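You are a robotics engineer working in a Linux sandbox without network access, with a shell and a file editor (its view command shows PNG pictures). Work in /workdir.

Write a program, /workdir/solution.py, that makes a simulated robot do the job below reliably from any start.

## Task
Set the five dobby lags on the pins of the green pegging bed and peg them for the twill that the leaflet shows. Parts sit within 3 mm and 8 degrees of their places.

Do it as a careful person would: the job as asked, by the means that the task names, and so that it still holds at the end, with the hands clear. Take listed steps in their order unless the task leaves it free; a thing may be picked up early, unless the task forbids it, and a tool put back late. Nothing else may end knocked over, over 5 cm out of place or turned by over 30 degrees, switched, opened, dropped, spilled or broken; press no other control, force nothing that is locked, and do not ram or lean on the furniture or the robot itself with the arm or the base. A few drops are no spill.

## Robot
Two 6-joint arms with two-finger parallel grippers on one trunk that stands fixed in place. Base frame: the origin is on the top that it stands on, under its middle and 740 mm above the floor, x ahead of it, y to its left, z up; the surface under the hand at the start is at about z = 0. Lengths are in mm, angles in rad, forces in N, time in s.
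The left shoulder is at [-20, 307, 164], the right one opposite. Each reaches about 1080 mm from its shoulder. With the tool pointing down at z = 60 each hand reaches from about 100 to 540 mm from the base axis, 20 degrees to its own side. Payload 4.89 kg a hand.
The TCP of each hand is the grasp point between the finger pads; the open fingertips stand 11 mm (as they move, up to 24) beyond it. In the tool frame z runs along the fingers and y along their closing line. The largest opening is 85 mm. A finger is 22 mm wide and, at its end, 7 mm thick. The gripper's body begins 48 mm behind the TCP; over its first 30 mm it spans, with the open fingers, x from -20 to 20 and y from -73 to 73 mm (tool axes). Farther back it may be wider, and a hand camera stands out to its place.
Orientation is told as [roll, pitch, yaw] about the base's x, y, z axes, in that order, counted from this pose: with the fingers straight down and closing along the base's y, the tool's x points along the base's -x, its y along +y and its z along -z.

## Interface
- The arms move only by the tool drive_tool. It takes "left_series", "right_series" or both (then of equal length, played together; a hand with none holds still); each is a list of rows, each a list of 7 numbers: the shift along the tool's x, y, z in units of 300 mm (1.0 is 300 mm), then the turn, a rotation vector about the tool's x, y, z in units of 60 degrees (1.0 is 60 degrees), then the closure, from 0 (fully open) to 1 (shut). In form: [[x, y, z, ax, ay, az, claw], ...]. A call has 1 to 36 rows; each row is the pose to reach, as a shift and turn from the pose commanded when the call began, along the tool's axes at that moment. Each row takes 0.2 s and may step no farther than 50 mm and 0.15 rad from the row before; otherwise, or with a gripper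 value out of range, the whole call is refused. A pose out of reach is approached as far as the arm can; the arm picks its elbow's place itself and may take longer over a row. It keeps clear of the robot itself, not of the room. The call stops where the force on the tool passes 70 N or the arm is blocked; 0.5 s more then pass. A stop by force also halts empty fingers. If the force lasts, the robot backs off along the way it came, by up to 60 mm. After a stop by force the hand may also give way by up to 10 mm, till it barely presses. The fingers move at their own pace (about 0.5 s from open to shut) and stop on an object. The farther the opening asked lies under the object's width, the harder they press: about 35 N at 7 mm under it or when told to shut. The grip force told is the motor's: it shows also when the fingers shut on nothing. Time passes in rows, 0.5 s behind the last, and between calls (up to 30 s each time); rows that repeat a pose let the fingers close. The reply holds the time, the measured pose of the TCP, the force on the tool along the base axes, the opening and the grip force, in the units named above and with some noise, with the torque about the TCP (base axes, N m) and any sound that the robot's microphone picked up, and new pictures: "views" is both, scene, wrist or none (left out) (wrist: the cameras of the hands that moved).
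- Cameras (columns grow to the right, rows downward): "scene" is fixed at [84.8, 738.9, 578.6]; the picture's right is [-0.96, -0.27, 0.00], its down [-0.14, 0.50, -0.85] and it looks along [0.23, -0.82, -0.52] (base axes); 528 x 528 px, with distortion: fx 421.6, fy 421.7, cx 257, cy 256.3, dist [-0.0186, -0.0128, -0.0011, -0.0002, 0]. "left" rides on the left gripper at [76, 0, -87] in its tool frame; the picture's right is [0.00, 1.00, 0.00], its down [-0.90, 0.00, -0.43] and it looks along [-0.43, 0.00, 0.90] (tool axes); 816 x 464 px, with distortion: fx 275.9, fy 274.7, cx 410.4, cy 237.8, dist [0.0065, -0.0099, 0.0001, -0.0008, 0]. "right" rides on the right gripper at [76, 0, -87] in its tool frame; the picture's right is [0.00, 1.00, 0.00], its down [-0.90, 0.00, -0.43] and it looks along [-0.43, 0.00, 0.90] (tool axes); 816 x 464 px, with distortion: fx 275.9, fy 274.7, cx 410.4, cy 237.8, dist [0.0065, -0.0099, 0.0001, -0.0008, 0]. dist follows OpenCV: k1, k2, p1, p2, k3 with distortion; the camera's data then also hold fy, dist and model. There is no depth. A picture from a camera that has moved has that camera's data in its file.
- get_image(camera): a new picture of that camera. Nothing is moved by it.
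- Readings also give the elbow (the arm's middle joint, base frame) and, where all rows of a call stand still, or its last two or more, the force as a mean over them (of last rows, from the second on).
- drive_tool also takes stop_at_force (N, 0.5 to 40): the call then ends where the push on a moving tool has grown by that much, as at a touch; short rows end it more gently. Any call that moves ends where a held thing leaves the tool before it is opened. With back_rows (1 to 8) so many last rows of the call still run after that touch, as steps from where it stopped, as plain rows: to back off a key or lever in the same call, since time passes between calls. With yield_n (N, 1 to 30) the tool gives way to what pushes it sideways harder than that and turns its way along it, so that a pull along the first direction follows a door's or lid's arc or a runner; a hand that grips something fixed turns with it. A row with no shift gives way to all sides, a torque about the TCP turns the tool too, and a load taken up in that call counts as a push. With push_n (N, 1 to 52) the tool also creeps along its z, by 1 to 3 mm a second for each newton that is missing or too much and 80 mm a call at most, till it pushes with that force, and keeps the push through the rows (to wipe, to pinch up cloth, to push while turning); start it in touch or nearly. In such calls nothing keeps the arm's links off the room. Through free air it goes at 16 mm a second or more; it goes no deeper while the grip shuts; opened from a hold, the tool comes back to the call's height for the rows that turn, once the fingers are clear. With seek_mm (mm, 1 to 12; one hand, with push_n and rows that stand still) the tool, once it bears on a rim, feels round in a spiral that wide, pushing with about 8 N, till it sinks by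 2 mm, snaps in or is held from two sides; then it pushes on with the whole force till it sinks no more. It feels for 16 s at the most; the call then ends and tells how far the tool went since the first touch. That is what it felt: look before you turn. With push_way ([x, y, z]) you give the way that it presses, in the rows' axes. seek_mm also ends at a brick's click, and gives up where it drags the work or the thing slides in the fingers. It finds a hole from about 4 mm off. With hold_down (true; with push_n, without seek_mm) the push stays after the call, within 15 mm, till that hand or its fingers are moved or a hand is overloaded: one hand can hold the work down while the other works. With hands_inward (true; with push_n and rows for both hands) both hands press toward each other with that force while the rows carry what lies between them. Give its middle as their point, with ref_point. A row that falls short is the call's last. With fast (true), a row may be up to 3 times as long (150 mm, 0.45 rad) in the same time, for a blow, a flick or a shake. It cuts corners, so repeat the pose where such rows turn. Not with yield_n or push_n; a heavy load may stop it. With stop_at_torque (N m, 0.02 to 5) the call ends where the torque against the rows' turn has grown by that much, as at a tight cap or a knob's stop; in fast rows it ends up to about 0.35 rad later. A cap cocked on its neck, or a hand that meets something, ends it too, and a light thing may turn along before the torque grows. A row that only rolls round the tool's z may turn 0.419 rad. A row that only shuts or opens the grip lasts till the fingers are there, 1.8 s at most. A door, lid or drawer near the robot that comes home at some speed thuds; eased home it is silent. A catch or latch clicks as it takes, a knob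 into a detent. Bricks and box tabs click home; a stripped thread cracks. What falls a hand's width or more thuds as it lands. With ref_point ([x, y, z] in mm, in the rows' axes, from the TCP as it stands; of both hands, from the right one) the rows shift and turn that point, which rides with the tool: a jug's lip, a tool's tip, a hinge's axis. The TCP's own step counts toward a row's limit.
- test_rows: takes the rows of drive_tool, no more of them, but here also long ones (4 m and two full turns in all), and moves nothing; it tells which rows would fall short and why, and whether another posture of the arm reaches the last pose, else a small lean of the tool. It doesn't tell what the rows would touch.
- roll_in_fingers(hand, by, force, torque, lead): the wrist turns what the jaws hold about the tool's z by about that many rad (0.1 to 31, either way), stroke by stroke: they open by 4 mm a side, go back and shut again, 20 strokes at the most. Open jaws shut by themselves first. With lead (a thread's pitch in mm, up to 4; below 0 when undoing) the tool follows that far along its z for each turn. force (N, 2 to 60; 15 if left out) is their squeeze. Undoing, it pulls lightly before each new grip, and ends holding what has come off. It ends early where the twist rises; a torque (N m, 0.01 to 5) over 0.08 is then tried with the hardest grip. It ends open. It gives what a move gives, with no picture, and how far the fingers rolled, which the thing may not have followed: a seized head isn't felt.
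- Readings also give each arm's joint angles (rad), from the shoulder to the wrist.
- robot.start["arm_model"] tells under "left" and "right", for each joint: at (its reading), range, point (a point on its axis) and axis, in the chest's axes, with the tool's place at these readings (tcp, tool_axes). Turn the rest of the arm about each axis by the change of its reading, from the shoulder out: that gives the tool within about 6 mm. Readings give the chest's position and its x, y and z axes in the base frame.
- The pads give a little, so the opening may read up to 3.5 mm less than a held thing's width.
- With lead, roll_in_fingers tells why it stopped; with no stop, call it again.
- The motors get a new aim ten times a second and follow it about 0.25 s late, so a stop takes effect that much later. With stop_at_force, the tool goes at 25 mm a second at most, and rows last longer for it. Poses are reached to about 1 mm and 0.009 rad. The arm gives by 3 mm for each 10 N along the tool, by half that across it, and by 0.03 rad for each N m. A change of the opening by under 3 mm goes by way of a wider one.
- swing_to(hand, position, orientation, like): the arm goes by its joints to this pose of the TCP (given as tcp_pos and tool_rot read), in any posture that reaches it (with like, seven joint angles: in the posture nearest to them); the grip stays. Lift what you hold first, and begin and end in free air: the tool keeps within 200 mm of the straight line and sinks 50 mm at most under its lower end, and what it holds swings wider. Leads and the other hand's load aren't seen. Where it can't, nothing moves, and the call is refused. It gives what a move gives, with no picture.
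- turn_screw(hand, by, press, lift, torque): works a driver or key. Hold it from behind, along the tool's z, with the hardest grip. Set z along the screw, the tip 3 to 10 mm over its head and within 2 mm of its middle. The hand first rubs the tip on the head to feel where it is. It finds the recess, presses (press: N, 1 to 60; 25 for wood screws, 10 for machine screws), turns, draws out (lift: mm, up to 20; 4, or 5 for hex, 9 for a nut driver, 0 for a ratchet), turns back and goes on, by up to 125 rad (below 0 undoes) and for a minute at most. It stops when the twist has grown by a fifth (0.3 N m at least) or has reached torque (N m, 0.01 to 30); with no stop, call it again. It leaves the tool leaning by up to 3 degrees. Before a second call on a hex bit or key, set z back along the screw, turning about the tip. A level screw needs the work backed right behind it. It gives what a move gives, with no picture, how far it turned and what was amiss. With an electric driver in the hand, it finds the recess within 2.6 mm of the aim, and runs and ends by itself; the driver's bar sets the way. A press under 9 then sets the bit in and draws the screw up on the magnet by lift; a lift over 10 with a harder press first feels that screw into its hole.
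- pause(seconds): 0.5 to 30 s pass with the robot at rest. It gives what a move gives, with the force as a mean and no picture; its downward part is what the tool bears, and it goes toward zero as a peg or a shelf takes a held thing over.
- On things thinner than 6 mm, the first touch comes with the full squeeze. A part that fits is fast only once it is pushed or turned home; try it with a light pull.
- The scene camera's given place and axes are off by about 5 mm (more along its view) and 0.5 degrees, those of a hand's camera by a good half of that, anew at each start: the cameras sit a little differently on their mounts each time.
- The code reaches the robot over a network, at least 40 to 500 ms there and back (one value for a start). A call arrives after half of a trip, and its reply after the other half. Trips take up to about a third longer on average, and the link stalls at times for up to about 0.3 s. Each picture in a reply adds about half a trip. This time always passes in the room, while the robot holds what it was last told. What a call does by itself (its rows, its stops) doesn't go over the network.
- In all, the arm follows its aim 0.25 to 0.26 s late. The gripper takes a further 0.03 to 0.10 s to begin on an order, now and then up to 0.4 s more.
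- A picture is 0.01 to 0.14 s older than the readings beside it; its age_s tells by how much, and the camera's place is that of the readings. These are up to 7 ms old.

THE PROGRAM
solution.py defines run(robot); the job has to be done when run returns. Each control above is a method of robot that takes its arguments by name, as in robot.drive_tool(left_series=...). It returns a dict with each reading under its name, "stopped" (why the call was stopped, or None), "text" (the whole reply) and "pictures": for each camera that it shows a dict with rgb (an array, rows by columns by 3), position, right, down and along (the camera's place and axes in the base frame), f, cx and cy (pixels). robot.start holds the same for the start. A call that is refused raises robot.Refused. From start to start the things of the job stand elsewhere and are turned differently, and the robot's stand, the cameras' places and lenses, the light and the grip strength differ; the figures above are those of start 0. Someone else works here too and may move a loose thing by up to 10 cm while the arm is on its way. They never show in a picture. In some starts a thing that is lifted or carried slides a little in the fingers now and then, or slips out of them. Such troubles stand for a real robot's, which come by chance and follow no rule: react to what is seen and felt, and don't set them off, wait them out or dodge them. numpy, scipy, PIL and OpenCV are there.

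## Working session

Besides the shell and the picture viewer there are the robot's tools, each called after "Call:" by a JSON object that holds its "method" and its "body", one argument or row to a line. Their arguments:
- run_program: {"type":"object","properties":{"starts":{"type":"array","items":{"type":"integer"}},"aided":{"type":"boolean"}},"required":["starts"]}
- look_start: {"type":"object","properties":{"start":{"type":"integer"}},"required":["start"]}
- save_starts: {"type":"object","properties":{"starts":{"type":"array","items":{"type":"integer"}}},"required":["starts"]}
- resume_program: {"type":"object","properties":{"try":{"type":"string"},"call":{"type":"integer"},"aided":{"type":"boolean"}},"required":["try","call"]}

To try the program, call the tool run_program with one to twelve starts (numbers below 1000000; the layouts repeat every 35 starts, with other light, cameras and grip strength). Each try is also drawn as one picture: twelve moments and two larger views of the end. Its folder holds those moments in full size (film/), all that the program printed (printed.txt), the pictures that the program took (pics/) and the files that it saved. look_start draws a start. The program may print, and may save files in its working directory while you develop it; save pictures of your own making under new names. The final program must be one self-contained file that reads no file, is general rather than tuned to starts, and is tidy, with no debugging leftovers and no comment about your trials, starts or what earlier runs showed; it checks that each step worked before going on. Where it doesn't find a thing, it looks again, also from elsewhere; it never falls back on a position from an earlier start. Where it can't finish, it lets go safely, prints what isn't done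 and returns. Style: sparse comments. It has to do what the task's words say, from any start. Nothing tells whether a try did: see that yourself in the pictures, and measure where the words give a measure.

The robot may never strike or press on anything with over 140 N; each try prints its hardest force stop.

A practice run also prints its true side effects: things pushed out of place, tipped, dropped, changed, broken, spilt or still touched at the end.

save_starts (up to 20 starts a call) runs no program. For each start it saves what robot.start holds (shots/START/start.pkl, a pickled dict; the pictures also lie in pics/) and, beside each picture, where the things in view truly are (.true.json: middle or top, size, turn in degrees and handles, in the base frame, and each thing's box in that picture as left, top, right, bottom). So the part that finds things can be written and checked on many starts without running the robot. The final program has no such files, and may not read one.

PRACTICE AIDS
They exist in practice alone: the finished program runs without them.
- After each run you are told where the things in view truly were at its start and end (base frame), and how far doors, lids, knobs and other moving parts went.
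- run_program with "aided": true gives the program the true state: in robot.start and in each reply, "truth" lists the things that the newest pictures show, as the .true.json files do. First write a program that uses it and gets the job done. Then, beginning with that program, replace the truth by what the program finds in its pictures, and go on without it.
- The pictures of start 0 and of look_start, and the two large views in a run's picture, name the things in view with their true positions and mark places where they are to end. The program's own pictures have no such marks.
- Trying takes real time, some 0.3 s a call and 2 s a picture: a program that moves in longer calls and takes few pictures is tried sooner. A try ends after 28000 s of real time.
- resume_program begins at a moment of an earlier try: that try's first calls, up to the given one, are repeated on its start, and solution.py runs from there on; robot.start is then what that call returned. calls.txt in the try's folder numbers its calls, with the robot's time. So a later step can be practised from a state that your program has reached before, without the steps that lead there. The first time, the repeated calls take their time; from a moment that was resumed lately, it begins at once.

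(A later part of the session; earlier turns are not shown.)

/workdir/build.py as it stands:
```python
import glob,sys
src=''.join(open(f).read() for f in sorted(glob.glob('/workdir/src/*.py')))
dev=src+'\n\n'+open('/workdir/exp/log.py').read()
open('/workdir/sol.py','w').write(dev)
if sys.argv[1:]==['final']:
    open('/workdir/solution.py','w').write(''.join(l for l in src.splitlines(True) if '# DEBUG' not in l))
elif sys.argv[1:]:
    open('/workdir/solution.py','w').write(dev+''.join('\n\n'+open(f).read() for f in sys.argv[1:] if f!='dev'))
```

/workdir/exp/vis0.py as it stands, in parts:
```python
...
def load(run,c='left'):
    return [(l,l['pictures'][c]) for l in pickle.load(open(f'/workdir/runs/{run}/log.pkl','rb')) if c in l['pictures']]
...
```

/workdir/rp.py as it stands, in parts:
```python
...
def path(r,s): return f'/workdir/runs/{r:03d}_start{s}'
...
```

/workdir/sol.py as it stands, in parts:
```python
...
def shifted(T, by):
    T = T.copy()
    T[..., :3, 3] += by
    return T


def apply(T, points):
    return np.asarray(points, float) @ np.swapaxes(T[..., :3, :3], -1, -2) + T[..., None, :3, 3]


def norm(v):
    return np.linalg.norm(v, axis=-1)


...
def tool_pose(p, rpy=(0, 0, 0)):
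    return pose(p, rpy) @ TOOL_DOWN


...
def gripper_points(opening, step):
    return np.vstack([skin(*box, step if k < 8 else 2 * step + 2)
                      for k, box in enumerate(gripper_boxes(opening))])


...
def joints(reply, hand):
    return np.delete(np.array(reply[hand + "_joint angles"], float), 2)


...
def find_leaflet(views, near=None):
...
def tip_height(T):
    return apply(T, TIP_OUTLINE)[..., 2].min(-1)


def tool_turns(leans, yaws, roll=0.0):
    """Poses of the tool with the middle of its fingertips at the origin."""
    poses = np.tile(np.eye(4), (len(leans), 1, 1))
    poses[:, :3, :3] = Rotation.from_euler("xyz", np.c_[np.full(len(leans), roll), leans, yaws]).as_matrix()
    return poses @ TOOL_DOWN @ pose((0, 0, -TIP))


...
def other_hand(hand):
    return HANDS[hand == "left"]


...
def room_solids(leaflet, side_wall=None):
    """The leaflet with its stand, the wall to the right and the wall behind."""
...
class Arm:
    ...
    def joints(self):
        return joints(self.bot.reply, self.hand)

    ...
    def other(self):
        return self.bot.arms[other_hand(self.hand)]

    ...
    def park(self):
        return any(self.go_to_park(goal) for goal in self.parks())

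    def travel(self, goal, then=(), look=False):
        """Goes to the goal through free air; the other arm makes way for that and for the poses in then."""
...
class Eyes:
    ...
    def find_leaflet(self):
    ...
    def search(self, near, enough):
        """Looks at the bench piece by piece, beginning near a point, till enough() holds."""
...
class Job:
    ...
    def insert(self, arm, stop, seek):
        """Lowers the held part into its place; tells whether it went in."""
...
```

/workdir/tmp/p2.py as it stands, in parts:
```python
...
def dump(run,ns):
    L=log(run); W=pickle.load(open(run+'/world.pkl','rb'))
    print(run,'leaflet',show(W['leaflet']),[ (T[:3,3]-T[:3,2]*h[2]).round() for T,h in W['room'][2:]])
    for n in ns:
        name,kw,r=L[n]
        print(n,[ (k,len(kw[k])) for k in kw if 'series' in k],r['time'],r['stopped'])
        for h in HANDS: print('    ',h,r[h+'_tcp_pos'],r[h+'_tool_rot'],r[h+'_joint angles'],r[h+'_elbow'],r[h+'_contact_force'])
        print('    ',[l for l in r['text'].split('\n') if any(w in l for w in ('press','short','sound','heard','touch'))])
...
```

```bash
cd /workdir && cat exp/probe.py; cat runs/018_start19/printed.txt | head -60; awk '$1>=225 && $1<=271' runs/019_start198/debug.txt | cut -c1-200
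```

```text
def run(robot):
    robot = logged(robot)
    job = Job(robot); bot = job.bot
    leaflet = job.eyes.find_leaflet(); bot.room = room_solids(leaflet)
    arm = bot.arms["right"]; bot.arms["left"].park()
    g = tool_pose((103, 202, 29.8), (0, 0, np.radians(96)))
    arm.claw = 0.5; arm.travel(above(g)); arm.settle(above(g)); arm.feel(g, 5); arm.grip(0); arm.rise()
    print("held", arm.opening)
    for name, c, a, far in (("trunk", (-12, 0), 0.8, 125), ("base", (60, 420), -1.25, 135)):
        way = np.array([np.cos(a), np.sin(a), 0])
        for z in (2, 12, 22, 35, 50, 70):
            T = tool_pose(np.r_[c, z + 29.8] + (far + 108) * way, (0, 0, a % np.pi))
            if z == 2: arm.rise(); arm.slide(shifted(T, Z * (arm.aim[2, 3] - T[2, 3])), 30)
            arm.slide(T, 15)
            arm.feel(shifted(T, -85 * way), 1.5, 2.5)
            print(name, z, z + 16, round((arm.pose[:2, 3] - c) @ way[:2] - 108, 1), arm.force, bot.reply["stopped"] and bot.reply["stopped"][:50])
            arm.slide(T, 15)
    home = tool_pose((103, 202, 130), (0, 0, np.radians(96)))
    arm.slide(shifted(arm.aim, Z * 30)); arm.slide(home, 30, look=True)
    for lean in (0.1, 0.2, 0.35, 0.5, 0.25, -0.1, -0.2, -0.35, -0.5, 0):
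        T = tool_pose((103, 202, 130), (0, lean, np.radians(96)))
        arm.slide(T); arm.feel(shifted(T, -Z * (130 - 29.8 + 22 * (1 - np.cos(lean)))), 9); arm.slide(shifted(arm.aim, 20 * Z)); arm.slide(T, look=True)
        print(lean, STATE["n"], [(t["centre"], t["tilt"]) for t in bot.reply["truth"] if "lag" in t["name"] and t["centre"][2] > 40])
held 23.7
trunk 2 18 125.0 [ 0.2 -0.3  1.8] stopped in row 2 (right hand): the force on the to
trunk 12 28 40.6 [-0.1  0.6 -0.3] None
trunk 22 38 56.8 [ 0.3  0.6 -0.3] stopped in row 29 (right hand): the force on the t
trunk 35 51 57.0 [ 0.6  0.2 -1.3] stopped in row 30 (right hand): the force on the t
trunk 50 66 56.4 [0.5 0.5 0.1] stopped in row 29 (right hand): the force on the t
trunk 70 86 40.5 [ 0.5 -0.1  0.4] None
base 2 18 132.5 [ 0.  -0.7  1. ] stopped in row 3 (right hand): the force on the to
SHORT 35 ['right hand out of reach, approached as far as the arm can: row 25 (row 25: the arm would meet the other arm; short by 5.0 mm and 0.0 rad)']
base 12 28 79.8 [ 0.7  0.1 -0.1] None
base 22 38 98.1 [-0.4 -1.7 -0.2] stopped in row 16 (right hand): the force on the t
base 35 51 98.2 [-0.2 -1.6  0.4] stopped in row 17 (right hand): the force on the t
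base 50 66 98.5 [ 0.2 -0.8 -0.8] stopped in row 17 (right hand): the force on the t
base 70 86 98.3 [ 0.4 -0.2 -0.4] stopped in row 17 (right hand): the force on the t
0.1 54 [([104.0, 201.0, 110.0], 0)]
0.2 58 [([105.0, 200.0, 110.0], 0)]
SHORT 60 ['right hand out of reach, approached as far as the arm can: row 16 (row 16: the arm would meet the other arm; short by 4.0 mm and 0.0 rad)']
0.35 62 [([103.0, 196.0, 109.0], 9)]
SHORT 63 ['right hand out of reach, approached as far as the arm can: row 1 (row 1: the arm would meet the other arm; short by 0.0 mm and 0.052 rad)']
SHORT 64 ['right hand out of reach, approached as far as the arm can: row 2 (row 2: the arm would meet the other arm; short by 6.0 mm and 0.017 rad)']
SHORT 65 ['right hand out of reach, approached as far as the arm can: row 1 (row 1: the arm would meet the other arm; short by 20.0 mm and 0.0 rad)']
SHORT 66 ['right hand out of reach, approached as far as the arm can: row 1 (row 1: the arm would meet the other arm; short by 1.0 mm and 0.07 rad)']
0.5 66 [([103.0, 195.0, 108.0], 10)]
0.25 70 [([101.0, 200.0, 111.0], 1)]
-0.1 74 [([102.0, 206.0, 110.0], 1)]
-0.2 78 [([103.0, 209.0, 109.0], 1)]
-0.35 82 [([103.0, 211.0, 111.0], 2)]
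-0.5 86 [([102.0, 211.0, 112.0], 1)]
0 90 [([102.0, 202.0, 110.0], 2)]
226 inspect blue <455.6 -196.8 12.6 tilt 0 yaw 0.0> 0.90
226 take right 0.07 30.50 12.50 <455.6 -196.8 40.4 tilt 180 yaw 180.0> the blue peg in hole 2 of lag 2
227   hover 0.92 [-0.07 -0.05 -0.01]
229   down 0.35 [-0.30 0.6 0.20] [0.24 1.1 -0.35 -0.00 0.00 -0.11]
230   shut 12.70 [0.40 -0.40 0.10]
231   slide 0.00 0.00
231   load 12.70 [0.00 0.00 -0.00] TRUE [1.1 -0.10 0.6] tilt 0
232   slide 0.02 0.00
232   load 12.70 [-0.00 0.00 0.00] TRUE [0.29 0.43 0.8] tilt 0
232   bed 0.89 [0.29 0.32 0.00 0.00 0.00 -0.03]
233   near [0.13 0.15 -0.45 0.17 0.23 -0.03]
234   in the blue peg in hole 2 of lag 2 0.14 [0.01 0.36 -0.35] [-0.20 -0.40 3.9] None
237   check the blue peg in hole 2 of lag 2 TRUE [-1.1 0.41 0.5] tilt 0
237   sits [-0.23 -0.13 0.7] 0.91
239 inspect blue <495.7 -417.6 12.9 tilt 0 yaw 0.0> 0.88
239 take right 0.06 30.50 12.50 <495.7 -417.6 40.7 tilt 180 yaw 180.0> the blue peg in hole 1 of lag 1
240   hover 0.90 [-0.12 -0.20 -0.03]
244   down -0.20 [0.5 0.8 -0.20] [-0.27 0.05 0.20 0.00 0.11 0.00]
245   shut 12.60 [-0.7 0.20 -0.9]
246   slide 0.00 0.00
246   load 12.60 [0.00 0.00 0.00] TRUE [0.9 0.50 0.5] tilt 0
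247   slide 0.02 0.00
247   load 12.60 [0.00 0.00 0.00] TRUE [0.27 0.22 -0.10] tilt 0
247   bed 0.86 [0.08 0.38 0.00 0.00 0.00 -0.03]
248   near [0.03 -0.21 0.40 0.11 -0.11 0.14]
249   in the blue peg in hole 1 of lag 1 0.29 [-0.5 0.32 -0.40] [-1.0 -0.30 4.3] None
252   check the blue peg in hole 1 of lag 1 TRUE [-0.7 -0.23 0.5] tilt 0
252   sits [-0.44 -0.8 0.46] 0.91
254 inspect red <399.6 -494.9 12.7 tilt 0 yaw 0.0> 0.90
254 take right 0.06 30.50 12.50 <399.6 -494.9 40.5 tilt 180 yaw 180.0> the red peg in hole 6 of lag 4
255   hover 0.90 [0.09 0.07 -0.04]
256   down 0.50 [0.5 -0.7 1.2] [-0.9 0.50 -0.50 0.11 -0.00 -0.11]
257   shut 12.40 [1.3 -1.3 0.10]
258   slide 0.00 0.00
258   load 12.40 [0.00 0.00 0.00] TRUE [0.6 -0.45 -0.10] tilt 1
259   slide 0.00 0.00
259   load 12.40 [0.00 -0.00 -0.00] TRUE [1.1 -0.15 -0.00] tilt 1
259   bed 0.63 [-0.14 0.10 0.00 0.00 0.00 -0.10]
260   near [-0.36 -0.6 0.10 -0.06 0.06 0.15]
261   in the red peg in hole 6 of lag 4 0.22 [0.7 0.02 -0.20] [-2.0 -0.10 5.6] None
264   check the red peg in hole 6 of lag 4 TRUE [-1.1 0.9 0.5] tilt 0
264   sits [-0.32 0.41 0.6] 0.92
266 inspect blue <150.8 -352.3 6.1 tilt 90 yaw 0.0> 0.88
266 take right 2.64 30.50 12.50 <153.7 -349.7 23.9 tilt 135 yaw -138.0> None
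267   hover 0.89 [0.08 0.49 -0.03]
271   down 65.72 [-0.40 -0.30 0.30] [43.2 -3.4 -49.6 0.21 -1.7 -0.9]
271 TROUBLE the fingers met something None
```

View /workdir/runs/019_start198/film.png

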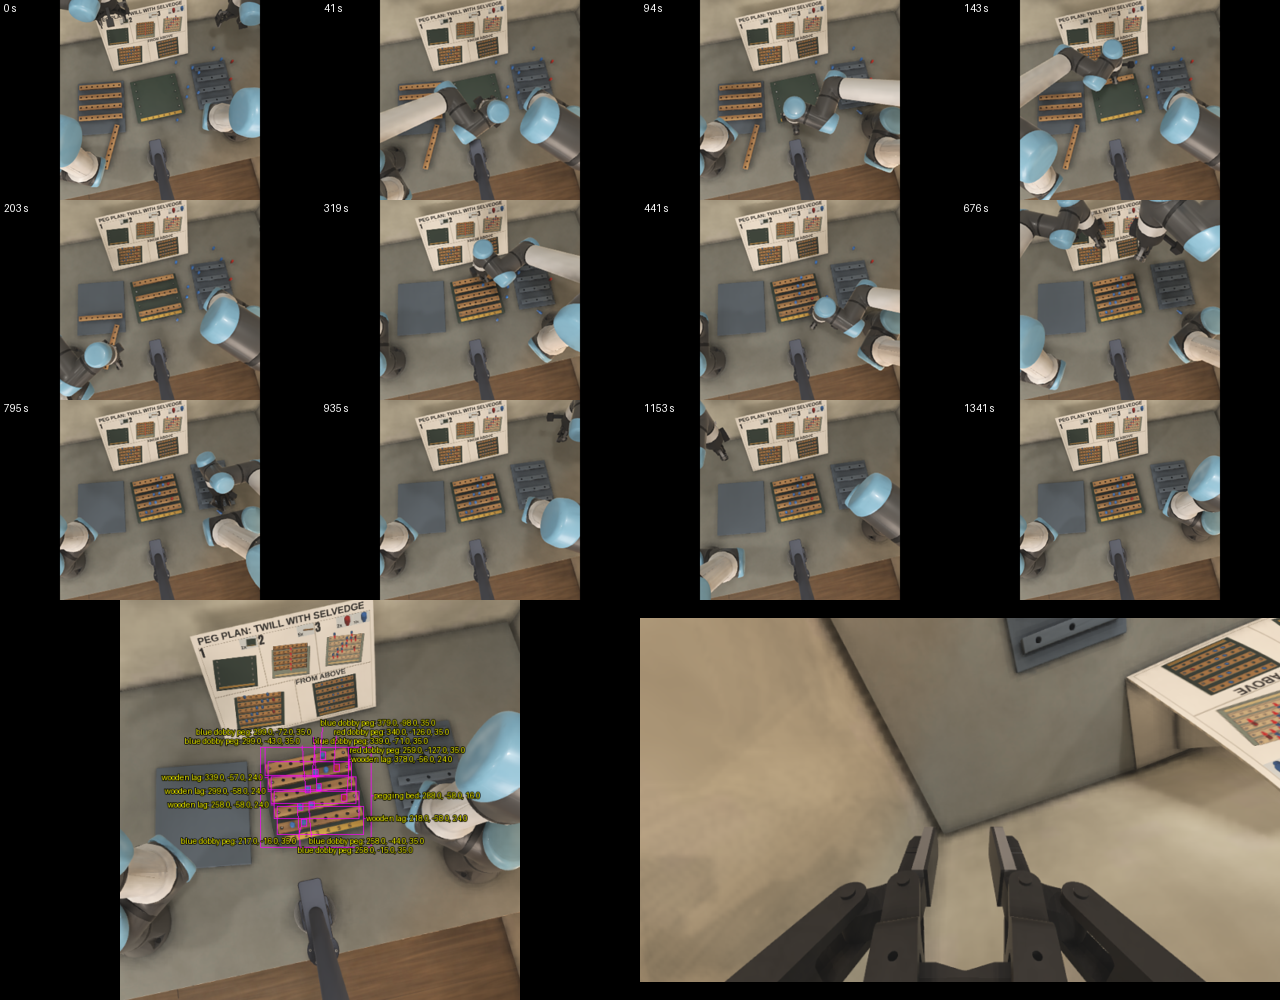

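```bash
cd /workdir && cat > exp/keepout.py <<'EOF'
def run(robot):
    import re
    job = Job(robot); bot = job.bot
    leaflet = job.eyes.find_leaflet(); bot.room = room_solids(leaflet)
    out = []
    def test(arm, poses, opening):
        steps = np.linalg.inv(arm.aim) @ poses
        turns = Rotation.from_matrix(steps[:, :3, :3]).as_rotvec()
        rows = np.c_[steps[:, :3, 3] / 300, turns / (np.pi / 3), np.full(len(poses), 1 - opening / 85)].tolist()
        return robot.test_rows(**{arm.hand + "_series": rows})
    first = True
    for hand, c, a in (("right", (60, -420), 0.75), ("left", (60, -420), 0.75), ("right", (60, -420), 0.0), ("right", (-12, 0), 0.0), ("left", (-12, 0), 0.0), ("right", (-12, 0), 0.7)):
        arm = bot.arms[hand]; arm.other.park()
        way = np.array([np.cos(a), np.sin(a), 0])
        for opening in (20, 50):
            try:
                arm.claw = 1 - opening / 85
                arm.travel(tool_pose(np.r_[c, 130] + 260 * way, (0, 0.4, a)))
            except Trouble as e:
                print(hand, c, a, e); continue
            for lean, roll, yaw in ((0, 0, 0), (0.3, 0, 0), (0.55, 0, 0), (0.79, 0, 0), (1.05, 0, 0), (0.6, 0, 0.7), (0.6, 0, -0.7), (0, 0, 1.57), (0, 0, -1.57)):
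                for z in (1, 30, 66):
                    T = tool_turns(np.array([lean]), np.array([a + yaw]))[0]
                    T = shifted(T, np.r_[c, z - tip_height(T)])
                    rs = np.r_[230, np.arange(190, 20, -5)]
                    poses = np.array([shifted(T, r * way) for r in rs])
                    try:
                        rep = test(arm, poses, opening)
                    except robot.Refused as e:
                        print("refused", e); continue
                    if first: print(rep); first = False
                    out.append((hand, c, a, opening, lean, yaw, z, rs, poses, rep["text"], joints(bot.reply, other_hand(hand))))
        arm.park()
    pickle.dump(out, open("keepout.pkl", "wb"))
EOF
python3 build.py exp/keepout.py
```

```text
(no output)
```

Call:
{"method": "run_program", "body": {
  "starts": [198],
  "aided": true
}}

```text
start 198: the program ran to its end; ended at 133 s after 345 calls; force stops 0; side effects: none; picture: runs/020_start198/film.png
truly, at the start (base frame, mm): pegging bed middle [288.0, -58.0, 16.0], turned -89.0 degrees; wooden lag middle [92.0, 211.0, 14.0], turned -25.0 degrees; wooden lag middle [243.0, 240.0, 17.0], turned -97.0 degrees; wooden lag middle [296.0, 233.0, 17.0], turned -97.0 degrees; wooden lag middle [350.0, 226.0, 17.0], turned -97.0 degrees; wooden lag middle [404.0, 219.0, 17.0], turned -97.0 degrees; blue dobby peg middle [421.0, -437.0, 25.0], turned 172.0 degrees; blue dobby peg middle [309.0, -226.0, 16.0], turned 168.0 degrees; blue dobby peg middle [152.0, -132.0, 16.0], turned 148.0 degrees; blue dobby peg middle [258.0, -207.0, 16.0], turned -167.0 degrees; red dobby peg middle [400.0, -495.0, 16.0], turned 16.0 degrees; blue dobby peg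 middle [371.0, -299.0, 25.0], turned 83.0 degrees; blue dobby peg middle [405.0, -274.0, 25.0], turned -154.0 degrees; blue dobby peg middle [456.0, -197.0, 16.0], turned -7.0 degrees; red dobby peg middle [302.0, -452.0, 25.0], turned 38.0 degrees; blue dobby peg middle [496.0, -418.0, 16.0], turned -37.0 degrees
truly, at the end (base frame, mm): pegging bed middle [288.0, -58.0, 16.0], turned -89.0 degrees; wooden lag middle [92.0, 211.0, 14.0], turned -25.0 degrees; wooden lag middle [243.0, 240.0, 17.0], turned -97.0 degrees; wooden lag middle [296.0, 233.0, 17.0], turned -97.0 degrees; wooden lag middle [350.0, 226.0, 17.0], turned -97.0 degrees; wooden lag middle [404.0, 219.0, 17.0], turned -97.0 degrees; blue dobby peg middle [421.0, -437.0, 25.0], turned 172.0 degrees; blue dobby peg middle [309.0, -226.0, 16.0], turned 168.0 degrees; blue dobby peg middle [152.0, -132.0, 16.0], turned 148.0 degrees; blue dobby peg middle [258.0, -207.0, 16.0], turned -167.0 degrees; red dobby peg middle [400.0, -495.0, 16.0], turned 16.0 degrees; blue dobby peg middle [371.0, -299.0, 25.0], turned 83.0 degrees; blue dobby peg middle [405.0, -274.0, 25.0], turned -154.0 degrees; blue dobby peg middle [456.0, -197.0, 16.0], turned -7.0 degrees; red dobby peg middle [302.0, -452.0, 25.0], turned 38.0 degrees; blue dobby peg middle [496.0, -418.0, 16.0], turned -37.0 degrees
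6, 7, 8, 9, 10, 11, 12, 13, 14, 15, 16, 17, 18, 19, 20, 21, 22, 23, 24, 25, 26, 27, 28, 29, 30, 31, 32, 33, 34, 35 (row 1: the arm would meet the robot's body; short by 11.0 mm and 0.035 rad; no clear posture reaches the last pose from here)", 'truth': [{'name': 'pegging bed', 'centre': [288.0, -58.0, 16.0], 'size': [244.0, 220.0, 31.0], 'yaw': -89.0, 'tilt': 0, 'foot_top_z': [0.0, 31.0]}, {'name': 'wooden lag', 'centre': [92.0, 211.0, 14.0], 'size': [216.0, 24.0, 16.0], 'yaw': -25.0, 'tilt': 3, 'foot_top_z': [0.0, 27.0]}, {'name': 'wooden lag', 'centre': [243.0, 240.0, 17.0], 'size': [216.0, 24.0, 16.0], 'yaw': -97.0, 'tilt': 0, 'foot_top_z': [9.0, 25.0]}, {'name': 'wooden lag', 'centre': [296.0, 233.0, 17.0], 'size': [216.0, 24.0, 16.0], 'yaw': -97.0, 'tilt': 0, 'foot_top_z': [9.0, 25.0]}, {'name': 'wooden lag', 'centre': [350.0, 226.0, 17.0], 'size': [216.0, 24.0, 16.0], 'yaw': -97.0, 'tilt': 0, 'foot_top_z': [9.0, 25.0]}, {'name': 'wooden lag', 'centre': [404.0, 219.0, 17.0], 'size': [216.0, 24.0, 16.0], 'yaw': -97.0, 'tilt': 0, 'foot_top_z': [9.0, 25.0]}, {'name': 'blue dobby peg', 'centre': [421.0, -437.0, 25.0], 'size': [13.0, 13.0, 31.0], 'yaw': 172.0, 'tilt': 0, 'foot_top_z': [9.0, 40.0]}, {'name': 'blue dobby peg', 'centre': [309.0, -226.0, 16.0], 'size': [13.0, 13.0, 31.0], 'yaw': 168.0, 'tilt': 0, 'foot_top_z': [0.0, 31.0]}, {'name': 'blue dobby peg', 'centre': [152.0, -132.0, 16.0], 'size': [13.0, 13.0, 31.0], 'yaw': 148.0, 'tilt': 0, 'foot_top_z': [0.0, 31.0]}, {'name': 'blue dobby peg', 'centre': [258.0, -207.0, 16.0], 'size': [13.0, 13.0, 31.0], 'yaw': -167.0, 'tilt': 0, 'foot_top_z': [0.0, 31.0]}, {'name': 'red dobby peg', 'centre': [400.0, -495.0, 16.0], 'size': [13.0, 13.0, 31.0], 'yaw': 16.0, 'tilt': 0, 'foot_top_z': [0.0, 31.0]}, {'name': 'blue dobby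 peg', 'centre': [371.0, -299.0, 25.0], 'size': [13.0, 13.0, 31.0], 'yaw': 83.0, 'tilt': 0, 'foot_top_z': [9.0, 40.0]}, {'name': 'blue dobby peg', 'centre': [405.0, -274.0, 25.0], 'size': [13.0, 13.0, 31.0], 'yaw': -154.0, 'tilt': 0, 'foot_top_z': [9.0, 40.0]}, {'name': 'blue dobby peg', 'centre': [456.0, -197.0, 16.0], 'size': [13.0, 13.0, 31.0], 'yaw': -7.0, 'tilt': 0, 'foot_top_z': [0.0, 31.0]}, {'name': 'red dobby peg', 'centre': [302.0, -452.0, 25.0], 'size': [13.0, 13.0, 31.0], 'yaw': 38.0, 'tilt': 0, 'foot_top_z': [9.0, 40.0]}, {'name': 'blue dobby peg', 'centre': [496.0, -418.0, 16.0], 'size': [13.0, 13.0, 31.0], 'yaw': -37.0, 'tilt': 0, 'foot_top_z': [0.0, 31.0]}], 'pictures': {}}
```

```bash
cd /workdir && cat > tmp/k1.py <<'EOF'
import sys,pickle,re; sys.path.insert(0,'.')
from sol import *
out=pickle.load(open(sys.argv[1]+'/keepout.pkl','rb'))
print(out[7][9][:500])
line=''
last=None
for hand,c,a,opening,lean,yaw,z,rs,poses,text,oq in out:
    m=re.search(r'rows? ([\d, ]+) \(row (\d+): ([^;]*); short by ([\d.]+) mm and ([\d.]+)',text)
    key=(hand,c,a,opening,lean,yaw)
    if key!=last:
        print(line); line=f'{hand[0]} {c} {a} o{opening} l{lean} y{yaw}: '; last=key
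    if not m: line+=f' | z{z} ok'; continue
    rows=[int(x) for x in m[1].split(',')]
    # last run of consecutive rows
    k=rows[-1]
    while k-1 in rows: k-=1
    if k<=2: line+=f' | z{z} all'; continue
    T=poses[k-1]
    P=apply(T,gripper_points(opening,4)); r=norm(P[:,:2]-c); j=np.argmin(r+1000*((P[:,2]>100)|(P[:,2]<30)))
    line+=f" | z{z} r{rs[k-1]} {m[3].split()[-1]} pt r{r[j]:.0f} z{P[j,2]:.0f} s{m[4] if int(m[2])==k else ''}"
print(line)
EOF
python3 tmp/k1.py runs/020_start198 | cut -c1-170
```

```text
right hand would fall short: row 18, 19, 20, 21, 22, 23, 24, 25, 26, 27, 28, 29, 30, 31, 32, 33, 34, 35 (row 18: the arm would meet the robot's body; short by 4.0 mm and 

r (60, -420) 0.75 o20 l0 y0:  | z1 all | z30 all | z66 all
r (60, -420) 0.75 o20 l0.3 y0:  | z1 r150 body pt r143 z83 s7.0 | z30 r145 body pt r136 z38 s3.0 | z66 r140 body pt r131 z74 s5.0
r (60, -420) 0.75 o20 l0.55 y0:  | z1 r100 body pt r103 z30 s7.0 | z30 r110 body pt r102 z42 s4.0 | z66 r105 body pt r97 z78 s5.0
r (60, -420) 0.75 o20 l0.79 y0:  | z1 r90 body pt r99 z31 s4.0 | z30 r105 body pt r100 z42 s7.0 | z66 r100 body pt r95 z78 s6.0
r (60, -420) 0.75 o20 l1.05 y0:  | z1 r80 body pt r98 z32 s8.0 | z30 r105 body pt r101 z46 s4.0 | z66 r100 body pt r96 z82 s3.0
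r (60, -420) 0.75 o20 l0.6 y0.7:  | z1 r105 body pt r96 z58 s5.0 | z30 r115 body pt r99 z43 s6.0 | z66 r110 body pt r94 z79 s7.0
r (60, -420) 0.75 o20 l0.6 y-0.7:  | z1 r140 body pt r128 z58 s7.0 | z30 r140 body pt r123 z43 s7.0 | z66 r125 body pt r109 z79 s4.0
r (60, -420) 0.75 o20 l0 y1.57:  | z1 all | z30 all | z66 r185 body pt r162 z97 s6.0
r (60, -420) 0.75 o20 l0 y-1.57:  | z1 all | z30 all | z66 all
r (60, -420) 0.75 o50 l0 y0:  | z1 all | z30 all | z66 all
r (60, -420) 0.75 o50 l0.3 y0:  | z1 r150 body pt r143 z83 s7.0 | z30 r145 body pt r139 z42 s3.0 | z66 r140 body pt r134 z78 s6.0
r (60, -420) 0.75 o50 l0.55 y0:  | z1 r100 body pt r107 z33 s7.0 | z30 r105 body pt r102 z45 s5.0 | z66 r110 body pt r107 z81 s3.0
r (60, -420) 0.75 o50 l0.79 y0:  | z1 r85 body pt r96 z30 s7.0 | z30 r100 body pt r100 z45 s6.0 | z66 r95 body pt r95 z81 s3.0
r (60, -420) 0.75 o50 l1.05 y0:  | z1 r80 body pt r100 z32 s5.0 | z30 r100 body pt r102 z47 s4.0 | z66 r90 body pt r92 z83 s7.0
r (60, -420) 0.75 o50 l0.6 y0.7:  | z1 r110 body pt r96 z30 s7.0 | z30 r125 body pt r102 z46 s4.0 | z66 r115 body pt r92 z82 s6.0
r (60, -420) 0.75 o50 l0.6 y-0.7:  | z1 r140 body pt r125 z30 s7.0 | z30 r140 body pt r117 z46 s7.0 | z66 r125 body pt r102 z82 s4.0
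r (60, -420) 0.75 o50 l0 y1.57:  | z1 all | z30 all | z66 r185 body pt r147 z97 s6.0
r (60, -420) 0.75 o50 l0 y-1.57:  | z1 all | z30 all | z66 all
l (60, -420) 0.75 o20 l0 y0:  | z1 all | z30 all | z66 all
l (60, -420) 0.75 o20 l0.3 y0:  | z1 all | z30 all | z66 all
l (60, -420) 0.75 o20 l0.55 y0:  | z1 all | z30 all | z66 all
l (60, -420) 0.75 o20 l0.79 y0:  | z1 r180 arm pt r188 z31 s3.0 | z30 r180 arm pt r174 z42 s3.0 | z66 r175 arm pt r169 z78 s4.0
l (60, -420) 0.75 o20 l1.05 y0:  | z1 r140 arm pt r158 z32 s8.0 | z30 r145 arm pt r141 z46 s4.0 | z66 r155 arm pt r151 z82 s4.0
l (60, -420) 0.75 o20 l0.6 y0.7:  | z1 all | z30 all | z66 all
l (60, -420) 0.75 o20 l0.6 y-0.7:  | z1 all | z30 all | z66 all
l (60, -420) 0.75 o20 l0 y1.57:  | z1 all | z30 all | z66 all
l (60, -420) 0.75 o20 l0 y-1.57:  | z1 all | z30 all | z66 all
l (60, -420) 0.75 o50 l0 y0:  | z1 all | z30 all | z66 all
l (60, -420) 0.75 o50 l0.3 y0:  | z1 all | z30 all | z66 all
l (60, -420) 0.75 o50 l0.55 y0:  | z1 all | z30 all | z66 all
l (60, -420) 0.75 o50 l0.79 y0:  | z1 r180 arm pt r189 z30 s4.0 | z30 r180 arm pt r178 z45 s4.0 | z66 r175 arm pt r173 z81 s5.0
l (60, -420) 0.75 o50 l1.05 y0:  | z1 r145 arm pt r164 z32 s3.0 | z30 r145 arm pt r146 z47 s5.0 | z66 r165 arm pt r166 z83 s3.0
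l (60, -420) 0.75 o50 l0.6 y0.7:  | z1 all | z30 all | z66 all
l (60, -420) 0.75 o50 l0.6 y-0.7:  | z1 all | z30 all | z66 all
l (60, -420) 0.75 o50 l0 y1.57:  | z1 all | z30 all | z66 all
l (60, -420) 0.75 o50 l0 y-1.57:  | z1 all | z30 all | z66 all
r (60, -420) 0.0 o20 l0 y0:  | z1 all | z30 all | z66 all
r (60, -420) 0.0 o20 l0.3 y0:  | z1 r150 body pt r143 z83 s7.0 | z30 r145 body pt r136 z38 s3.0 | z66 r140 body pt r131 z74 s5.0
r (60, -420) 0.0 o20 l0.55 y0:  | z1 r100 body pt r103 z30 s6.0 | z30 r110 body pt r102 z42 s4.0 | z66 r105 body pt r97 z78 s5.0
r (60, -420) 0.0 o20 l0.79 y0:  | z1 r90 body pt r99 z31 s4.0 | z30 r105 body pt r100 z42 s7.0 | z66 r100 body pt r95 z78 s4.0
r (60, -420) 0.0 o20 l1.05 y0:  | z1 r80 body pt r98 z32 s7.0 | z30 r105 body pt r101 z46 s5.0 | z66 r95 body pt r91 z82 s7.0
r (60, -420) 0.0 o20 l0.6 y0.7:  | z1 r105 body pt r96 z58 s4.0 | z30 r115 body pt r99 z43 s4.0 | z66 r105 body pt r89 z79 s8.0
r (60, -420) 0.0 o20 l0.6 y-0.7:  | z1 r140 body pt r128 z58 s7.0 | z30 r140 body pt r123 z43 s7.0 | z66 r125 body pt r109 z79 s4.0
r (60, -420) 0.0 o20 l0 y1.57:  | z1 all | z30 all | z66 r185 body pt r162 z97 s5.0
r (60, -420) 0.0 o20 l0 y-1.57:  | z1 all | z30 all | z66 all
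r (60, -420) 0.0 o50 l0 y0:  | z1 all | z30 all | z66 all
r (60, -420) 0.0 o50 l0.3 y0:  | z1 r150 body pt r143 z83 s7.0 | z30 r145 body pt r139 z42 s3.0 | z66 r140 body pt r134 z78 s6.0
r (60, -420) 0.0 o50 l0.55 y0:  | z1 r100 body pt r107 z33 s6.0 | z30 r105 body pt r102 z45 s5.0 | z66 r110 body pt r107 z81 s3.0
r (60, -420) 0.0 o50 l0.79 y0:  | z1 r85 body pt r96 z30 s5.0 | z30 r100 body pt r100 z45 s6.0 | z66 r90 body pt r90 z81 s6.0
r (60, -420) 0.0 o50 l1.05 y0:  | z1 r80 body pt r100 z32 s4.0 | z30 r100 body pt r102 z47 s3.0 | z66 r90 body pt r92 z83 s5.0
r (60, -420) 0.0 o50 l0.6 y0.7:  | z1 r105 body pt r91 z30 s4.0 | z30 r115 body pt r92 z46 s6.0 | z66 r105 body pt r83 z82 s3.0
r (60, -420) 0.0 o50 l0.6 y-0.7:  | z1 r140 body pt r125 z30 s7.0 | z30 r140 body pt r117 z46 s7.0 | z66 r125 body pt r102 z82 s4.0
r (60, -420) 0.0 o50 l0 y1.57:  | z1 all | z30 all | z66 r185 body pt r147 z97 s6.0
r (60, -420) 0.0 o50 l0 y-1.57:  | z1 all | z30 all | z66 all
r (-12, 0) 0.0 o20 l0 y0:  | z1 r115 body pt r85 z95 s6.0 | z30 r105 body pt r86 z98 s8.0 | z66 r100 body pt r90 z96 s4.0
r (-12, 0) 0.0 o20 l0.3 y0:  | z1 r70 body pt r63 z83 s4.0 | z30 r70 body pt r61 z38 s5.0 | z66 r55 body pt r46 z74 s4.0
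r (-12, 0) 0.0 o20 l0.55 y0:  | z1 r60 body pt r63 z30 s4.0 | z30 r70 body pt r63 z42 s4.0 | z66 r45 body pt r38 z78 s8.0
r (-12, 0) 0.0 o20 l0.79 y0:  | z1 r55 body pt r64 z31 s5.0 | z30 r65 body pt r60 z42 s8.0 | z66 r45 body pt r40 z78 s6.0
r (-12, 0) 0.0 o20 l1.05 y0:  | z1 r50 body pt r68 z32 s5.0 | z30 r65 body pt r62 z46 s5.0 | z66 r45 body pt r42 z82 s4.0
r (-12, 0) 0.0 o20 l0.6 y0.7:  | z1 r65 body pt r59 z30 s8.0 | z30 r75 body pt r59 z43 s8.0 | z66 r55 body pt r39 z79 s7.0
r (-12, 0) 0.0 o20 l0.6 y-0.7:  | z1 r65 body pt r59 z30 s8.0 | z30 r75 body pt r59 z43 s8.0 | z66 r55 body pt r39 z79 s7.0
r (-12, 0) 0.0 o20 l0 y1.57:  | z1 r105 body pt r40 z98 s4.0 | z30 r90 body pt r46 z98 s3.0 | z66 r75 body pt r52 z97 s7.0
r (-12, 0) 0.0 o20 l0 y-1.57:  | z1 r105 body pt r40 z98 s4.0 | z30 r90 body pt r46 z98 s3.0 | z66 r75 body pt r52 z97 s7.0
r (-12, 0) 0.0 o50 l0 y0:  | z1 r115 body pt r85 z95 s6.0 | z30 r110 body pt r91 z100 s4.0 | z66 r100 body pt r92 z100 s4.0
r (-12, 0) 0.0 o50 l0.3 y0:  | z1 r70 body pt r63 z83 s4.0 | z30 r65 body pt r62 z42 s4.0 | z66 r55 body pt r53 z78 s4.0
r (-12, 0) 0.0 o50 l0.55 y0:  | z1 r55 body pt r64 z33 s3.0 | z30 r60 body pt r59 z45 s7.0 | z66 r35 body pt r38 z81 s6.0
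r (-12, 0) 0.0 o50 l0.79 y0:  | z1 r50 body pt r63 z30 s4.0 | z30 r60 body pt r62 z45 s4.0 | z66 r30 body pt r36 z81 s8.0
r (-12, 0) 0.0 o50 l1.05 y0:  | z1 r45 body pt r67 z32 s5.0 | z30 r55 body pt r59 z47 s5.0 | z66 r30 body pt r38 z83 s6.0
r (-12, 0) 0.0 o50 l0.6 y0.7:  | z1 r70 body pt r58 z30 s7.0 | z30 r80 body pt r59 z46 s8.0 | z66 r60 body pt r41 z82 s5.0
r (-12, 0) 0.0 o50 l0.6 y-0.7:  | z1 r70 body pt r58 z30 s7.0 | z30 r80 body pt r59 z46 s8.0 | z66 r60 body pt r41 z82 s5.0
r (-12, 0) 0.0 o50 l0 y1.57:  | z1 r110 body pt r40 z98 s6.0 | z30 r100 body pt r41 z100 s4.0 | z66 r80 body pt r42 z97 s4.0
r (-12, 0) 0.0 o50 l0 y-1.57:  | z1 r110 body pt r40 z98 s6.0 | z30 r100 body pt r41 z100 s4.0 | z66 r80 body pt r42 z97 s4.0
l (-12, 0) 0.0 o20 l0 y0:  | z1 r115 body pt r85 z95 s6.0 | z30 r105 body pt r86 z98 s8.0 | z66 r100 body pt r90 z96 s4.0
l (-12, 0) 0.0 o20 l0.3 y0:  | z1 r70 body pt r63 z83 s4.0 | z30 r70 body pt r61 z38 s5.0 | z66 r55 body pt r46 z74 s4.0
l (-12, 0) 0.0 o20 l0.55 y0:  | z1 r60 body pt r63 z30 s3.0 | z30 r70 body pt r63 z42 s4.0 | z66 r45 body pt r38 z78 s8.0
l (-12, 0) 0.0 o20 l0.79 y0:  | z1 r55 body pt r64 z31 s5.0 | z30 r65 body pt r60 z42 s8.0 | z66 r45 body pt r40 z78 s6.0
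l (-12, 0) 0.0 o20 l1.05 y0:  | z1 r50 body pt r68 z32 s5.0 | z30 r65 body pt r62 z46 s5.0 | z66 r45 body pt r42 z82 s4.0
l (-12, 0) 0.0 o20 l0.6 y0.7:  | z1 r65 body pt r59 z30 s8.0 | z30 r75 body pt r59 z43 s8.0 | z66 r55 body pt r39 z79 s7.0
l (-12, 0) 0.0 o20 l0.6 y-0.7:  | z1 r65 body pt r59 z30 s8.0 | z30 r75 body pt r59 z43 s8.0 | z66 r55 body pt r39 z79 s6.0
l (-12, 0) 0.0 o20 l0 y1.57:  | z1 r105 body pt r40 z98 s4.0 | z30 r90 body pt r46 z98 s4.0 | z66 r75 body pt r52 z97 s6.0
l (-12, 0) 0.0 o20 l0 y-1.57:  | z1 r105 body pt r40 z98 s4.0 | z30 r90 body pt r46 z98 s4.0 | z66 r75 body pt r52 z97 s6.0
l (-12, 0) 0.0 o50 l0 y0:  | z1 r115 body pt r85 z95 s6.0 | z30 r110 body pt r91 z100 s4.0 | z66 r100 body pt r92 z100 s4.0
l (-12, 0) 0.0 o50 l0.3 y0:  | z1 r70 body pt r63 z83 s4.0 | z30 r65 body pt r62 z42 s4.0 | z66 r55 body pt r53 z78 s4.0
l (-12, 0) 0.0 o50 l0.55 y0:  | z1 r55 body pt r64 z33 s3.0 | z30 r60 body pt r59 z45 s7.0 | z66 r35 body pt r38 z81 s6.0
l (-12, 0) 0.0 o50 l0.79 y0:  | z1 r50 body pt r63 z30 s4.0 | z30 r60 body pt r62 z45 s4.0 | z66 r35 body pt r40 z81 s4.0
l (-12, 0) 0.0 o50 l1.05 y0:  | z1 r45 body pt r67 z32 s4.0 | z30 r55 body pt r59 z47 s5.0 | z66 r30 body pt r38 z83 s6.0
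l (-12, 0) 0.0 o50 l0.6 y0.7:  | z1 r75 body pt r63 z30 s3.0 | z30 r85 body pt r64 z46 s3.0 | z66 r60 body pt r41 z82 s5.0
l (-12, 0) 0.0 o50 l0.6 y-0.7:  | z1 r70 body pt r58 z30 s7.0 | z30 r80 body pt r59 z46 s8.0 | z66 r60 body pt r41 z82 s4.0
l (-12, 0) 0.0 o50 l0 y1.57:  | z1 r110 body pt r40 z98 s7.0 | z30 r100 body pt r41 z100 s4.0 | z66 r80 body pt r42 z97 s4.0
l (-12, 0) 0.0 o50 l0 y-1.57:  | z1 r110 body pt r40 z98 s7.0 | z30 r100 body pt r41 z100 s4.0 | z66 r80 body pt r42 z97 s4.0
r (-12, 0) 0.7 o20 l0 y0:  | z1 r115 body pt r85 z95 s5.0 | z30 r110 body pt r91 z98 s4.0 | z66 r100 body pt r90 z96 s8.0
r (-12, 0) 0.7 o20 l0.3 y0:  | z1 r70 body pt r63 z83 s4.0 | z30 r70 body pt r61 z38 s4.0 | z66 r55 body pt r46 z74 s7.0
r (-12, 0) 0.7 o20 l0.55 y0:  | z1 r55 body pt r58 z30 s7.0 | z30 r65 body pt r58 z42 s8.0 | z66 r45 body pt r38 z78 s7.0
r (-12, 0) 0.7 o20 l0.79 y0:  | z1 r50 body pt r59 z31 s8.0 | z30 r65 body pt r60 z42 s6.0 | z66 r45 body pt r40 z78 s5.0
r (-12, 0) 0.7 o20 l1.05 y0:  | z1 r50 body pt r68 z32 s3.0 | z30 r65 body pt r62 z46 s3.0 | z66 r45 body pt r42 z82 s3.0
r (-12, 0) 0.7 o20 l0.6 y0.7:  | z1 all | z30 all | z66 all
r (-12, 0) 0.7 o20 l0.6 y-0.7:  | z1 r65 body pt r59 z30 s7.0 | z30 r75 body pt r59 z43 s6.0 | z66 r55 body pt r39 z79 s5.0
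r (-12, 0) 0.7 o20 l0 y1.57:  | z1 r100 body pt r35 z98 s7.0 | z30 r90 body pt r46 z98 s4.0 | z66 r75 body pt r52 z97 s7.0
r (-12, 0) 0.7 o20 l0 y-1.57:  | z1 r100 arm pt r35 z98 s | z30 r90 arm pt r46 z98 s | z66 all
r (-12, 0) 0.7 o50 l0 y0:  | z1 r115 body pt r85 z95 s5.0 | z30 r110 body pt r91 z100 s4.0 | z66 r100 body pt r92 z100 s8.0
r (-12, 0) 0.7 o50 l0.3 y0:  | z1 r70 body pt r63 z83 s4.0 | z30 r65 body pt r62 z42 s4.0 | z66 r55 body pt r53 z78 s7.0
r (-12, 0) 0.7 o50 l0.55 y0:  | z1 r55 body pt r64 z33 s4.0 | z30 r60 body pt r59 z45 s8.0 | z66 r40 body pt r42 z81 s5.0
r (-12, 0) 0.7 o50 l0.79 y0:  | z1 r50 body pt r63 z30 s4.0 | z30 r60 body pt r62 z45 s5.0 | z66 r35 body pt r40 z81 s7.0
r (-12, 0) 0.7 o50 l1.05 y0:  | z1 r45 body pt r67 z32 s5.0 | z30 r55 body pt r59 z47 s6.0 | z66 r35 body pt r42 z83 s5.0
r (-12, 0) 0.7 o50 l0.6 y0.7:  | z1 all | z30 all | z66 all
r (-12, 0) 0.7 o50 l0.6 y-0.7:  | z1 r75 body pt r63 z30 s4.0 | z30 r80 body pt r59 z46 s8.0 | z66 r60 body pt r41 z82 s6.0
r (-12, 0) 0.7 o50 l0 y1.57:  | z1 r110 body pt r40 z98 s4.0 | z30 r95 body pt r36 z100 s6.0 | z66 r80 body pt r42 z97 s4.0
r (-12, 0) 0.7 o50 l0 y-1.57:  | z1 r110 arm pt r40 z98 s | z30 r95 arm pt r36 z100 s | z66 all
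```

```bash
cd /workdir && awk '$1>=62 && $1<=130' runs/019_start200/debug.txt | cut -c1-170; echo ======193; awk '$1>=280 && $1<=345' runs/019_start193/debug.txt | cut -c1-170; echo ======196;  awk '$1>=305 && $1<=335' runs/019_start196/debug.txt | cut -c1-170
```

```text
63   check lag 3 TRUE [0.03 -0.6 0.00] tilt 0
63   sits [-0.06 -0.17 -1.0 0.00 0.10 0.00] [0.9 0.7 0.9]
65 inspect wood <161.6 397.0 25.0 tilt 0 yaw 90.4> 0.78
65 take left 6.09 42 24 <162.3 299.7 38.7 tilt 149 yaw 90.4> lag 5
68   hover 0.86 [0.44 0.18 -0.01]
70   down -0.35 [0.00 0.8 0.40] [-0.26 1.4 0.25 -0.10 -0.26 -0.21]
71   shut 24.00 [-0.20 -0.5 0.10]
71 OUT [13.5 0.04 0.00]
73   pitch 0.93 [0.23 0.18 -1.9 0.00 -0.17 -0.09]
73   load 24.00 [0.00 0.00 -0.00] TRUE [0.10 -0.11 0.18] tilt 1
74   pitch 0.93 [0.7 0.33 -0.27 -0.00 0.21 0.03]
74   load 24.00 [0.00 -0.00 -0.00] TRUE [0.6 -0.04 0.07] tilt 0
74   bed 0.61 [0.15 -0.02 0.00 0.00 0.00 -0.20]
76   near [0.6 -0.35 0.04 -0.06 -0.20 -0.10]
77   in lag 5 0.27 [-0.05 0.22 0.27] [-0.30 0.9 0.00] stopped in row 8 (left hand): the force on the tool changed by as much as was asked; the commanded pose now li
80   check lag 5 TRUE [-1.0 0.44 0.00] tilt 0
80   sits [-0.7 0.34 0.47 -0.00 -0.22 0.00] [0.9 0.8 0.9]
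82 inspect wood <399.9 445.2 25.2 tilt 0 yaw 89.0> 0.92
82 take left 0.14 42 24 <399.9 445.3 39.0 tilt 180 yaw 89.0> lag 4
83   hover 0.93 [-0.24 -0.5 -0.08]
85   down 0.88 [-0.30 -0.20 -0.6] [0.6 -0.13 -0.9 0.12 -0.04 0.06]
86   shut 24.00 [-0.6 0.8 0.00]
87   pitch 0.92 [2.1 0.12 0.43 0.02 0.7 0.09]
87   load 24.00 [0.00 0.00 -0.00] TRUE [-0.37 -0.37 0.08] tilt 2
88   pitch 0.91 [2.1 0.03 0.9 0.02 0.8 0.08]
88   load 24.00 [0.00 0.00 0.00] TRUE [0.07 0.39 -0.41] tilt 1
88   bed 0.58 [-0.7 0.05 0.00 0.00 0.00 -0.08]
89   near [0.29 0.04 0.48 -0.23 0.04 0.00]
90   in lag 4 1.94 [0.24 -0.21 -0.08] [-1.8 0.5 7.6] None
93   check lag 4 TRUE [0.02 0.44 0.00] tilt 0
93   sits [0.20 -0.09 -0.05 0.00 -0.43 0.00] [0.9 0.9 0.8]
95 inspect wood <30.1 210.1 16.0 tilt 0 yaw 101.4> 0.86
95 take right 0.94 42 24 <30.1 210.1 29.8 tilt 180 yaw -78.6> lag 2
98   hover 0.92 [0.11 -0.8 -0.08]
102   down 2.50 [0.30 0.8 0.20] [0.7 0.40 -2.5 0.23 -0.17 -0.42]
103   shut 0.00 [-0.6 0.00 -0.9]
104 TROUBLE the fingers did not shut on it None
111 inspect wood <54.3 289.0 15.9 tilt 0 yaw 105.3> 0.90
111 take right 2.03 42 24 <59.8 268.8 30.4 tilt 163 yaw -74.7> lag 2
112   hover 0.88 [0.21 -0.32 -0.08]
116   down -0.19 [0.20 0.7 -0.7] [0.26 0.32 0.12 -0.21 0.18 0.24]
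117   shut 23.90 [-1.0 -0.30 1.1]
117 OUT [-47.4 -49.2 0.00]
119   pitch 0.88 [0.8 0.10 -0.5 -0.00 -0.47 -0.01]
119   load 23.90 [0.00 -0.00 0.00] TRUE [0.29 0.08 0.46] tilt 0
120   pitch 0.92 [0.6 0.16 1.1 -0.02 -1.3 0.14]
120   load 23.90 [0.00 0.00 -0.00] TRUE [0.36 0.5 -0.06] tilt 1
120   bed 0.95 [-0.02 0.16 0.00 0.00 0.00 -0.16]
124   near [0.25 -0.04 0.40 0.34 -0.07 -0.19]
125   in lag 2 1.99 [0.14 -0.02 -0.16] [-0.7 -0.8 6.3] None
128   check lag 2 TRUE [0.04 0.44 0.00] tilt 0
128   sits [-0.7 0.29 -0.34 -0.00 -0.09 0.00] [0.9 0.8 0.8]
130 inspect blue <249.6 -138.0 21.8 tilt 0 yaw 0.0> 0.88
130 take right 0.12 30.50 12.50 <249.6 -138.0 49.6 tilt 180 yaw -165.0> the blue peg in hole 5 of lag 4
======193
280   slide 0.00 0.00
280   load 12.50 [0.00 -0.00 0.00] TRUE [-0.31 0.17 0.8] tilt 175
280   bed 0.96 [0.34 0.10 0.00 0.00 0.00 0.02]
282   near [0.23 -0.04 0.25 0.29 0.03 -0.15]
283   in the blue peg in hole 3 of lag 2 3.53 [0.5 -0.21 8.5] [0.30 0.10 4.9] stopped in row 6 (right hand): the force on the tool changed by as much as was asked; the co
285   slide 0.05 0.00
285   load 11.20 [0.00 0.00 -0.00] TRUE [-1.5 -0.31 0.17] tilt 172
285   bed 0.96 [0.46 0.02 0.00 0.00 0.00 0.02]
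289   near [0.38 0.45 0.27 0.13 -0.03 0.03]
290   in the blue peg in hole 3 of lag 2 3.24 [-0.17 0.39 8.5] [1.3 0.10 1.2] stopped in row 6 (right hand): the force on the tool changed by as much as was asked; the co
291   seek [7.4 -6.8 6.4] [-0.40 -1.0 5.4] None
294   check the blue peg in hole 3 of lag 2 TRUE [9.8 9.7 4.5] tilt 91
294   sits [-0.9 1.5 -0.22] 0.40
296   sits [2.4 3.3 -1.8] 0.63
296   closer False
296 TROUBLE the blue peg in hole 3 of lag 2 does not sit None
302 inspect blue <355.9 -93.1 38.0 tilt 90 yaw 0.0> 0.92
302 take right 3.68 30.50 12.50 <347.8 -74.9 55.8 tilt 135 yaw 114.1> the blue peg in hole 3 of lag 2
303   hover 0.86 [0.17 -0.01 0.45]
306   down 0.35 [0.5 0.20 1.0] [-0.34 0.08 -0.16 0.25 0.06 -0.04]
307   shut 13.00 [0.6 1.2 2.6]
308   slide 0.01 0.00
308   load 13.00 [0.00 0.00 0.00] TRUE [1.1 0.14 -0.8] tilt 90
310   slide 0.00 0.00
310   load 13.00 [-0.00 0.00 -0.00] TRUE [0.7 0.11 -0.7] tilt 1
310   bed 0.96 [-0.5 0.10 0.00 0.00 0.00 -0.05]
311   near [-0.10 -0.39 -0.24 -0.11 0.01 -0.18]
312   in the blue peg in hole 3 of lag 2 3.36 [0.15 0.20 1.2] [0.00 -0.40 1.3] stopped in row 7 (right hand): the force on the tool changed by as much as was asked; the c
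315   check the blue peg in hole 3 of lag 2 TRUE [-0.19 -0.45 -0.5] tilt 0
315   sits [-1.3 -0.13 -0.04] 0.93
319 inspect blue <521.8 -333.4 6.1 tilt 90 yaw 0.0> 0.91
319 take right 3.64 30.50 12.50 <502.6 -340.0 24.8 tilt 140 yaw 18.9> the blue peg in hole 2 of lag 2
320   hover 0.87 [0.05 0.02 0.34]
321   down 0.42 [-0.5 0.20 0.40] [0.50 0.35 -0.13 -0.07 0.11 -0.05]
322   shut 0.00 [0.5 0.7 1.1]
323 TROUBLE the fingers did not shut on it None
329 inspect blue <583.4 -380.7 5.9 tilt 90 yaw 0.0> 0.89
329 take right 4.73 30.50 12.50 <565.2 -379.4 24.6 tilt 140 yaw 3.1> the blue peg in hole 2 of lag 2
330   hover 0.87 [0.05 -0.21 0.18]
332   down 0.38 [0.20 -0.10 1.3] [0.07 -0.23 -0.44 -0.23 0.00 -0.20]
333   shut 12.60 [0.00 0.7 2.1]
334   slide 0.05 0.00
334   load 12.60 [0.00 0.00 0.00] TRUE [-0.9 -0.05 -2.7] tilt 90
336   slide 0.08 0.01
336   load 12.60 [0.00 0.00 -0.00] TRUE [-0.47 -0.27 -3.4] tilt 1
336   bed 0.92 [-0.04 -0.06 0.00 0.00 0.00 0.01]
339   near [0.03 -0.34 0.03 0.05 0.24 0.04]
340   in the blue peg in hole 2 of lag 2 3.71 [0.07 0.6 1.0] [-1.0 -1.4 7.9] None
343   check the blue peg in hole 2 of lag 2 TRUE [-0.35 -0.5 -0.5] tilt 0
343   sits [-0.49 -0.23 -1.1] 0.93
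======196
306 inspect blue <161.3 -284.8 6.0 tilt 90 yaw 0.0> 0.90
306 take right 2.81 30.50 12.50 <181.3 -284.9 23.8 tilt 135 yaw 179.7> the blue peg in hole 1 of lag 1
308   hover 0.90 [0.10 -0.02 0.28]
310   down 0.38 [-0.10 0.30 1.0] [-1.0 0.28 -1.5 0.08 0.11 -0.08]
311   shut 0.00 [0.7 0.40 1.5]
312 TROUBLE the fingers did not shut on it None
318 inspect blue <149.4 -212.6 6.5 tilt 90 yaw 0.0> 0.87
318 take left 3.48 30.50 12.50 <161.1 -228.7 24.3 tilt 135 yaw 126.2> the blue peg in hole 1 of lag 1
320   hover 0.91 [0.05 0.20 -0.48]
324   down 1.25 [0.00 0.10 0.5] [1.2 1.1 -0.6 -0.06 -0.17 0.46]
325   shut 13.00 [-0.5 0.40 0.30]
326   slide 0.00 0.00
326   load 13.00 [0.00 -0.00 0.00] TRUE [-0.7 0.41 -0.09] tilt 90
328   slide 0.01 0.00
328   load 13.00 [0.00 0.00 -0.00] TRUE [-1.1 -0.6 -0.23] tilt 0
328   bed 0.42 [0.7 -0.9 0.00 0.00 0.00 -0.6]
331   bed again 0.71 [-0.45 -0.6 0.00 0.00 0.00 -0.02]
332   slide 0.01 0.00
332   load 13.00 [0.00 0.00 0.00] TRUE [-0.9 -0.23 -0.34] tilt 0
```

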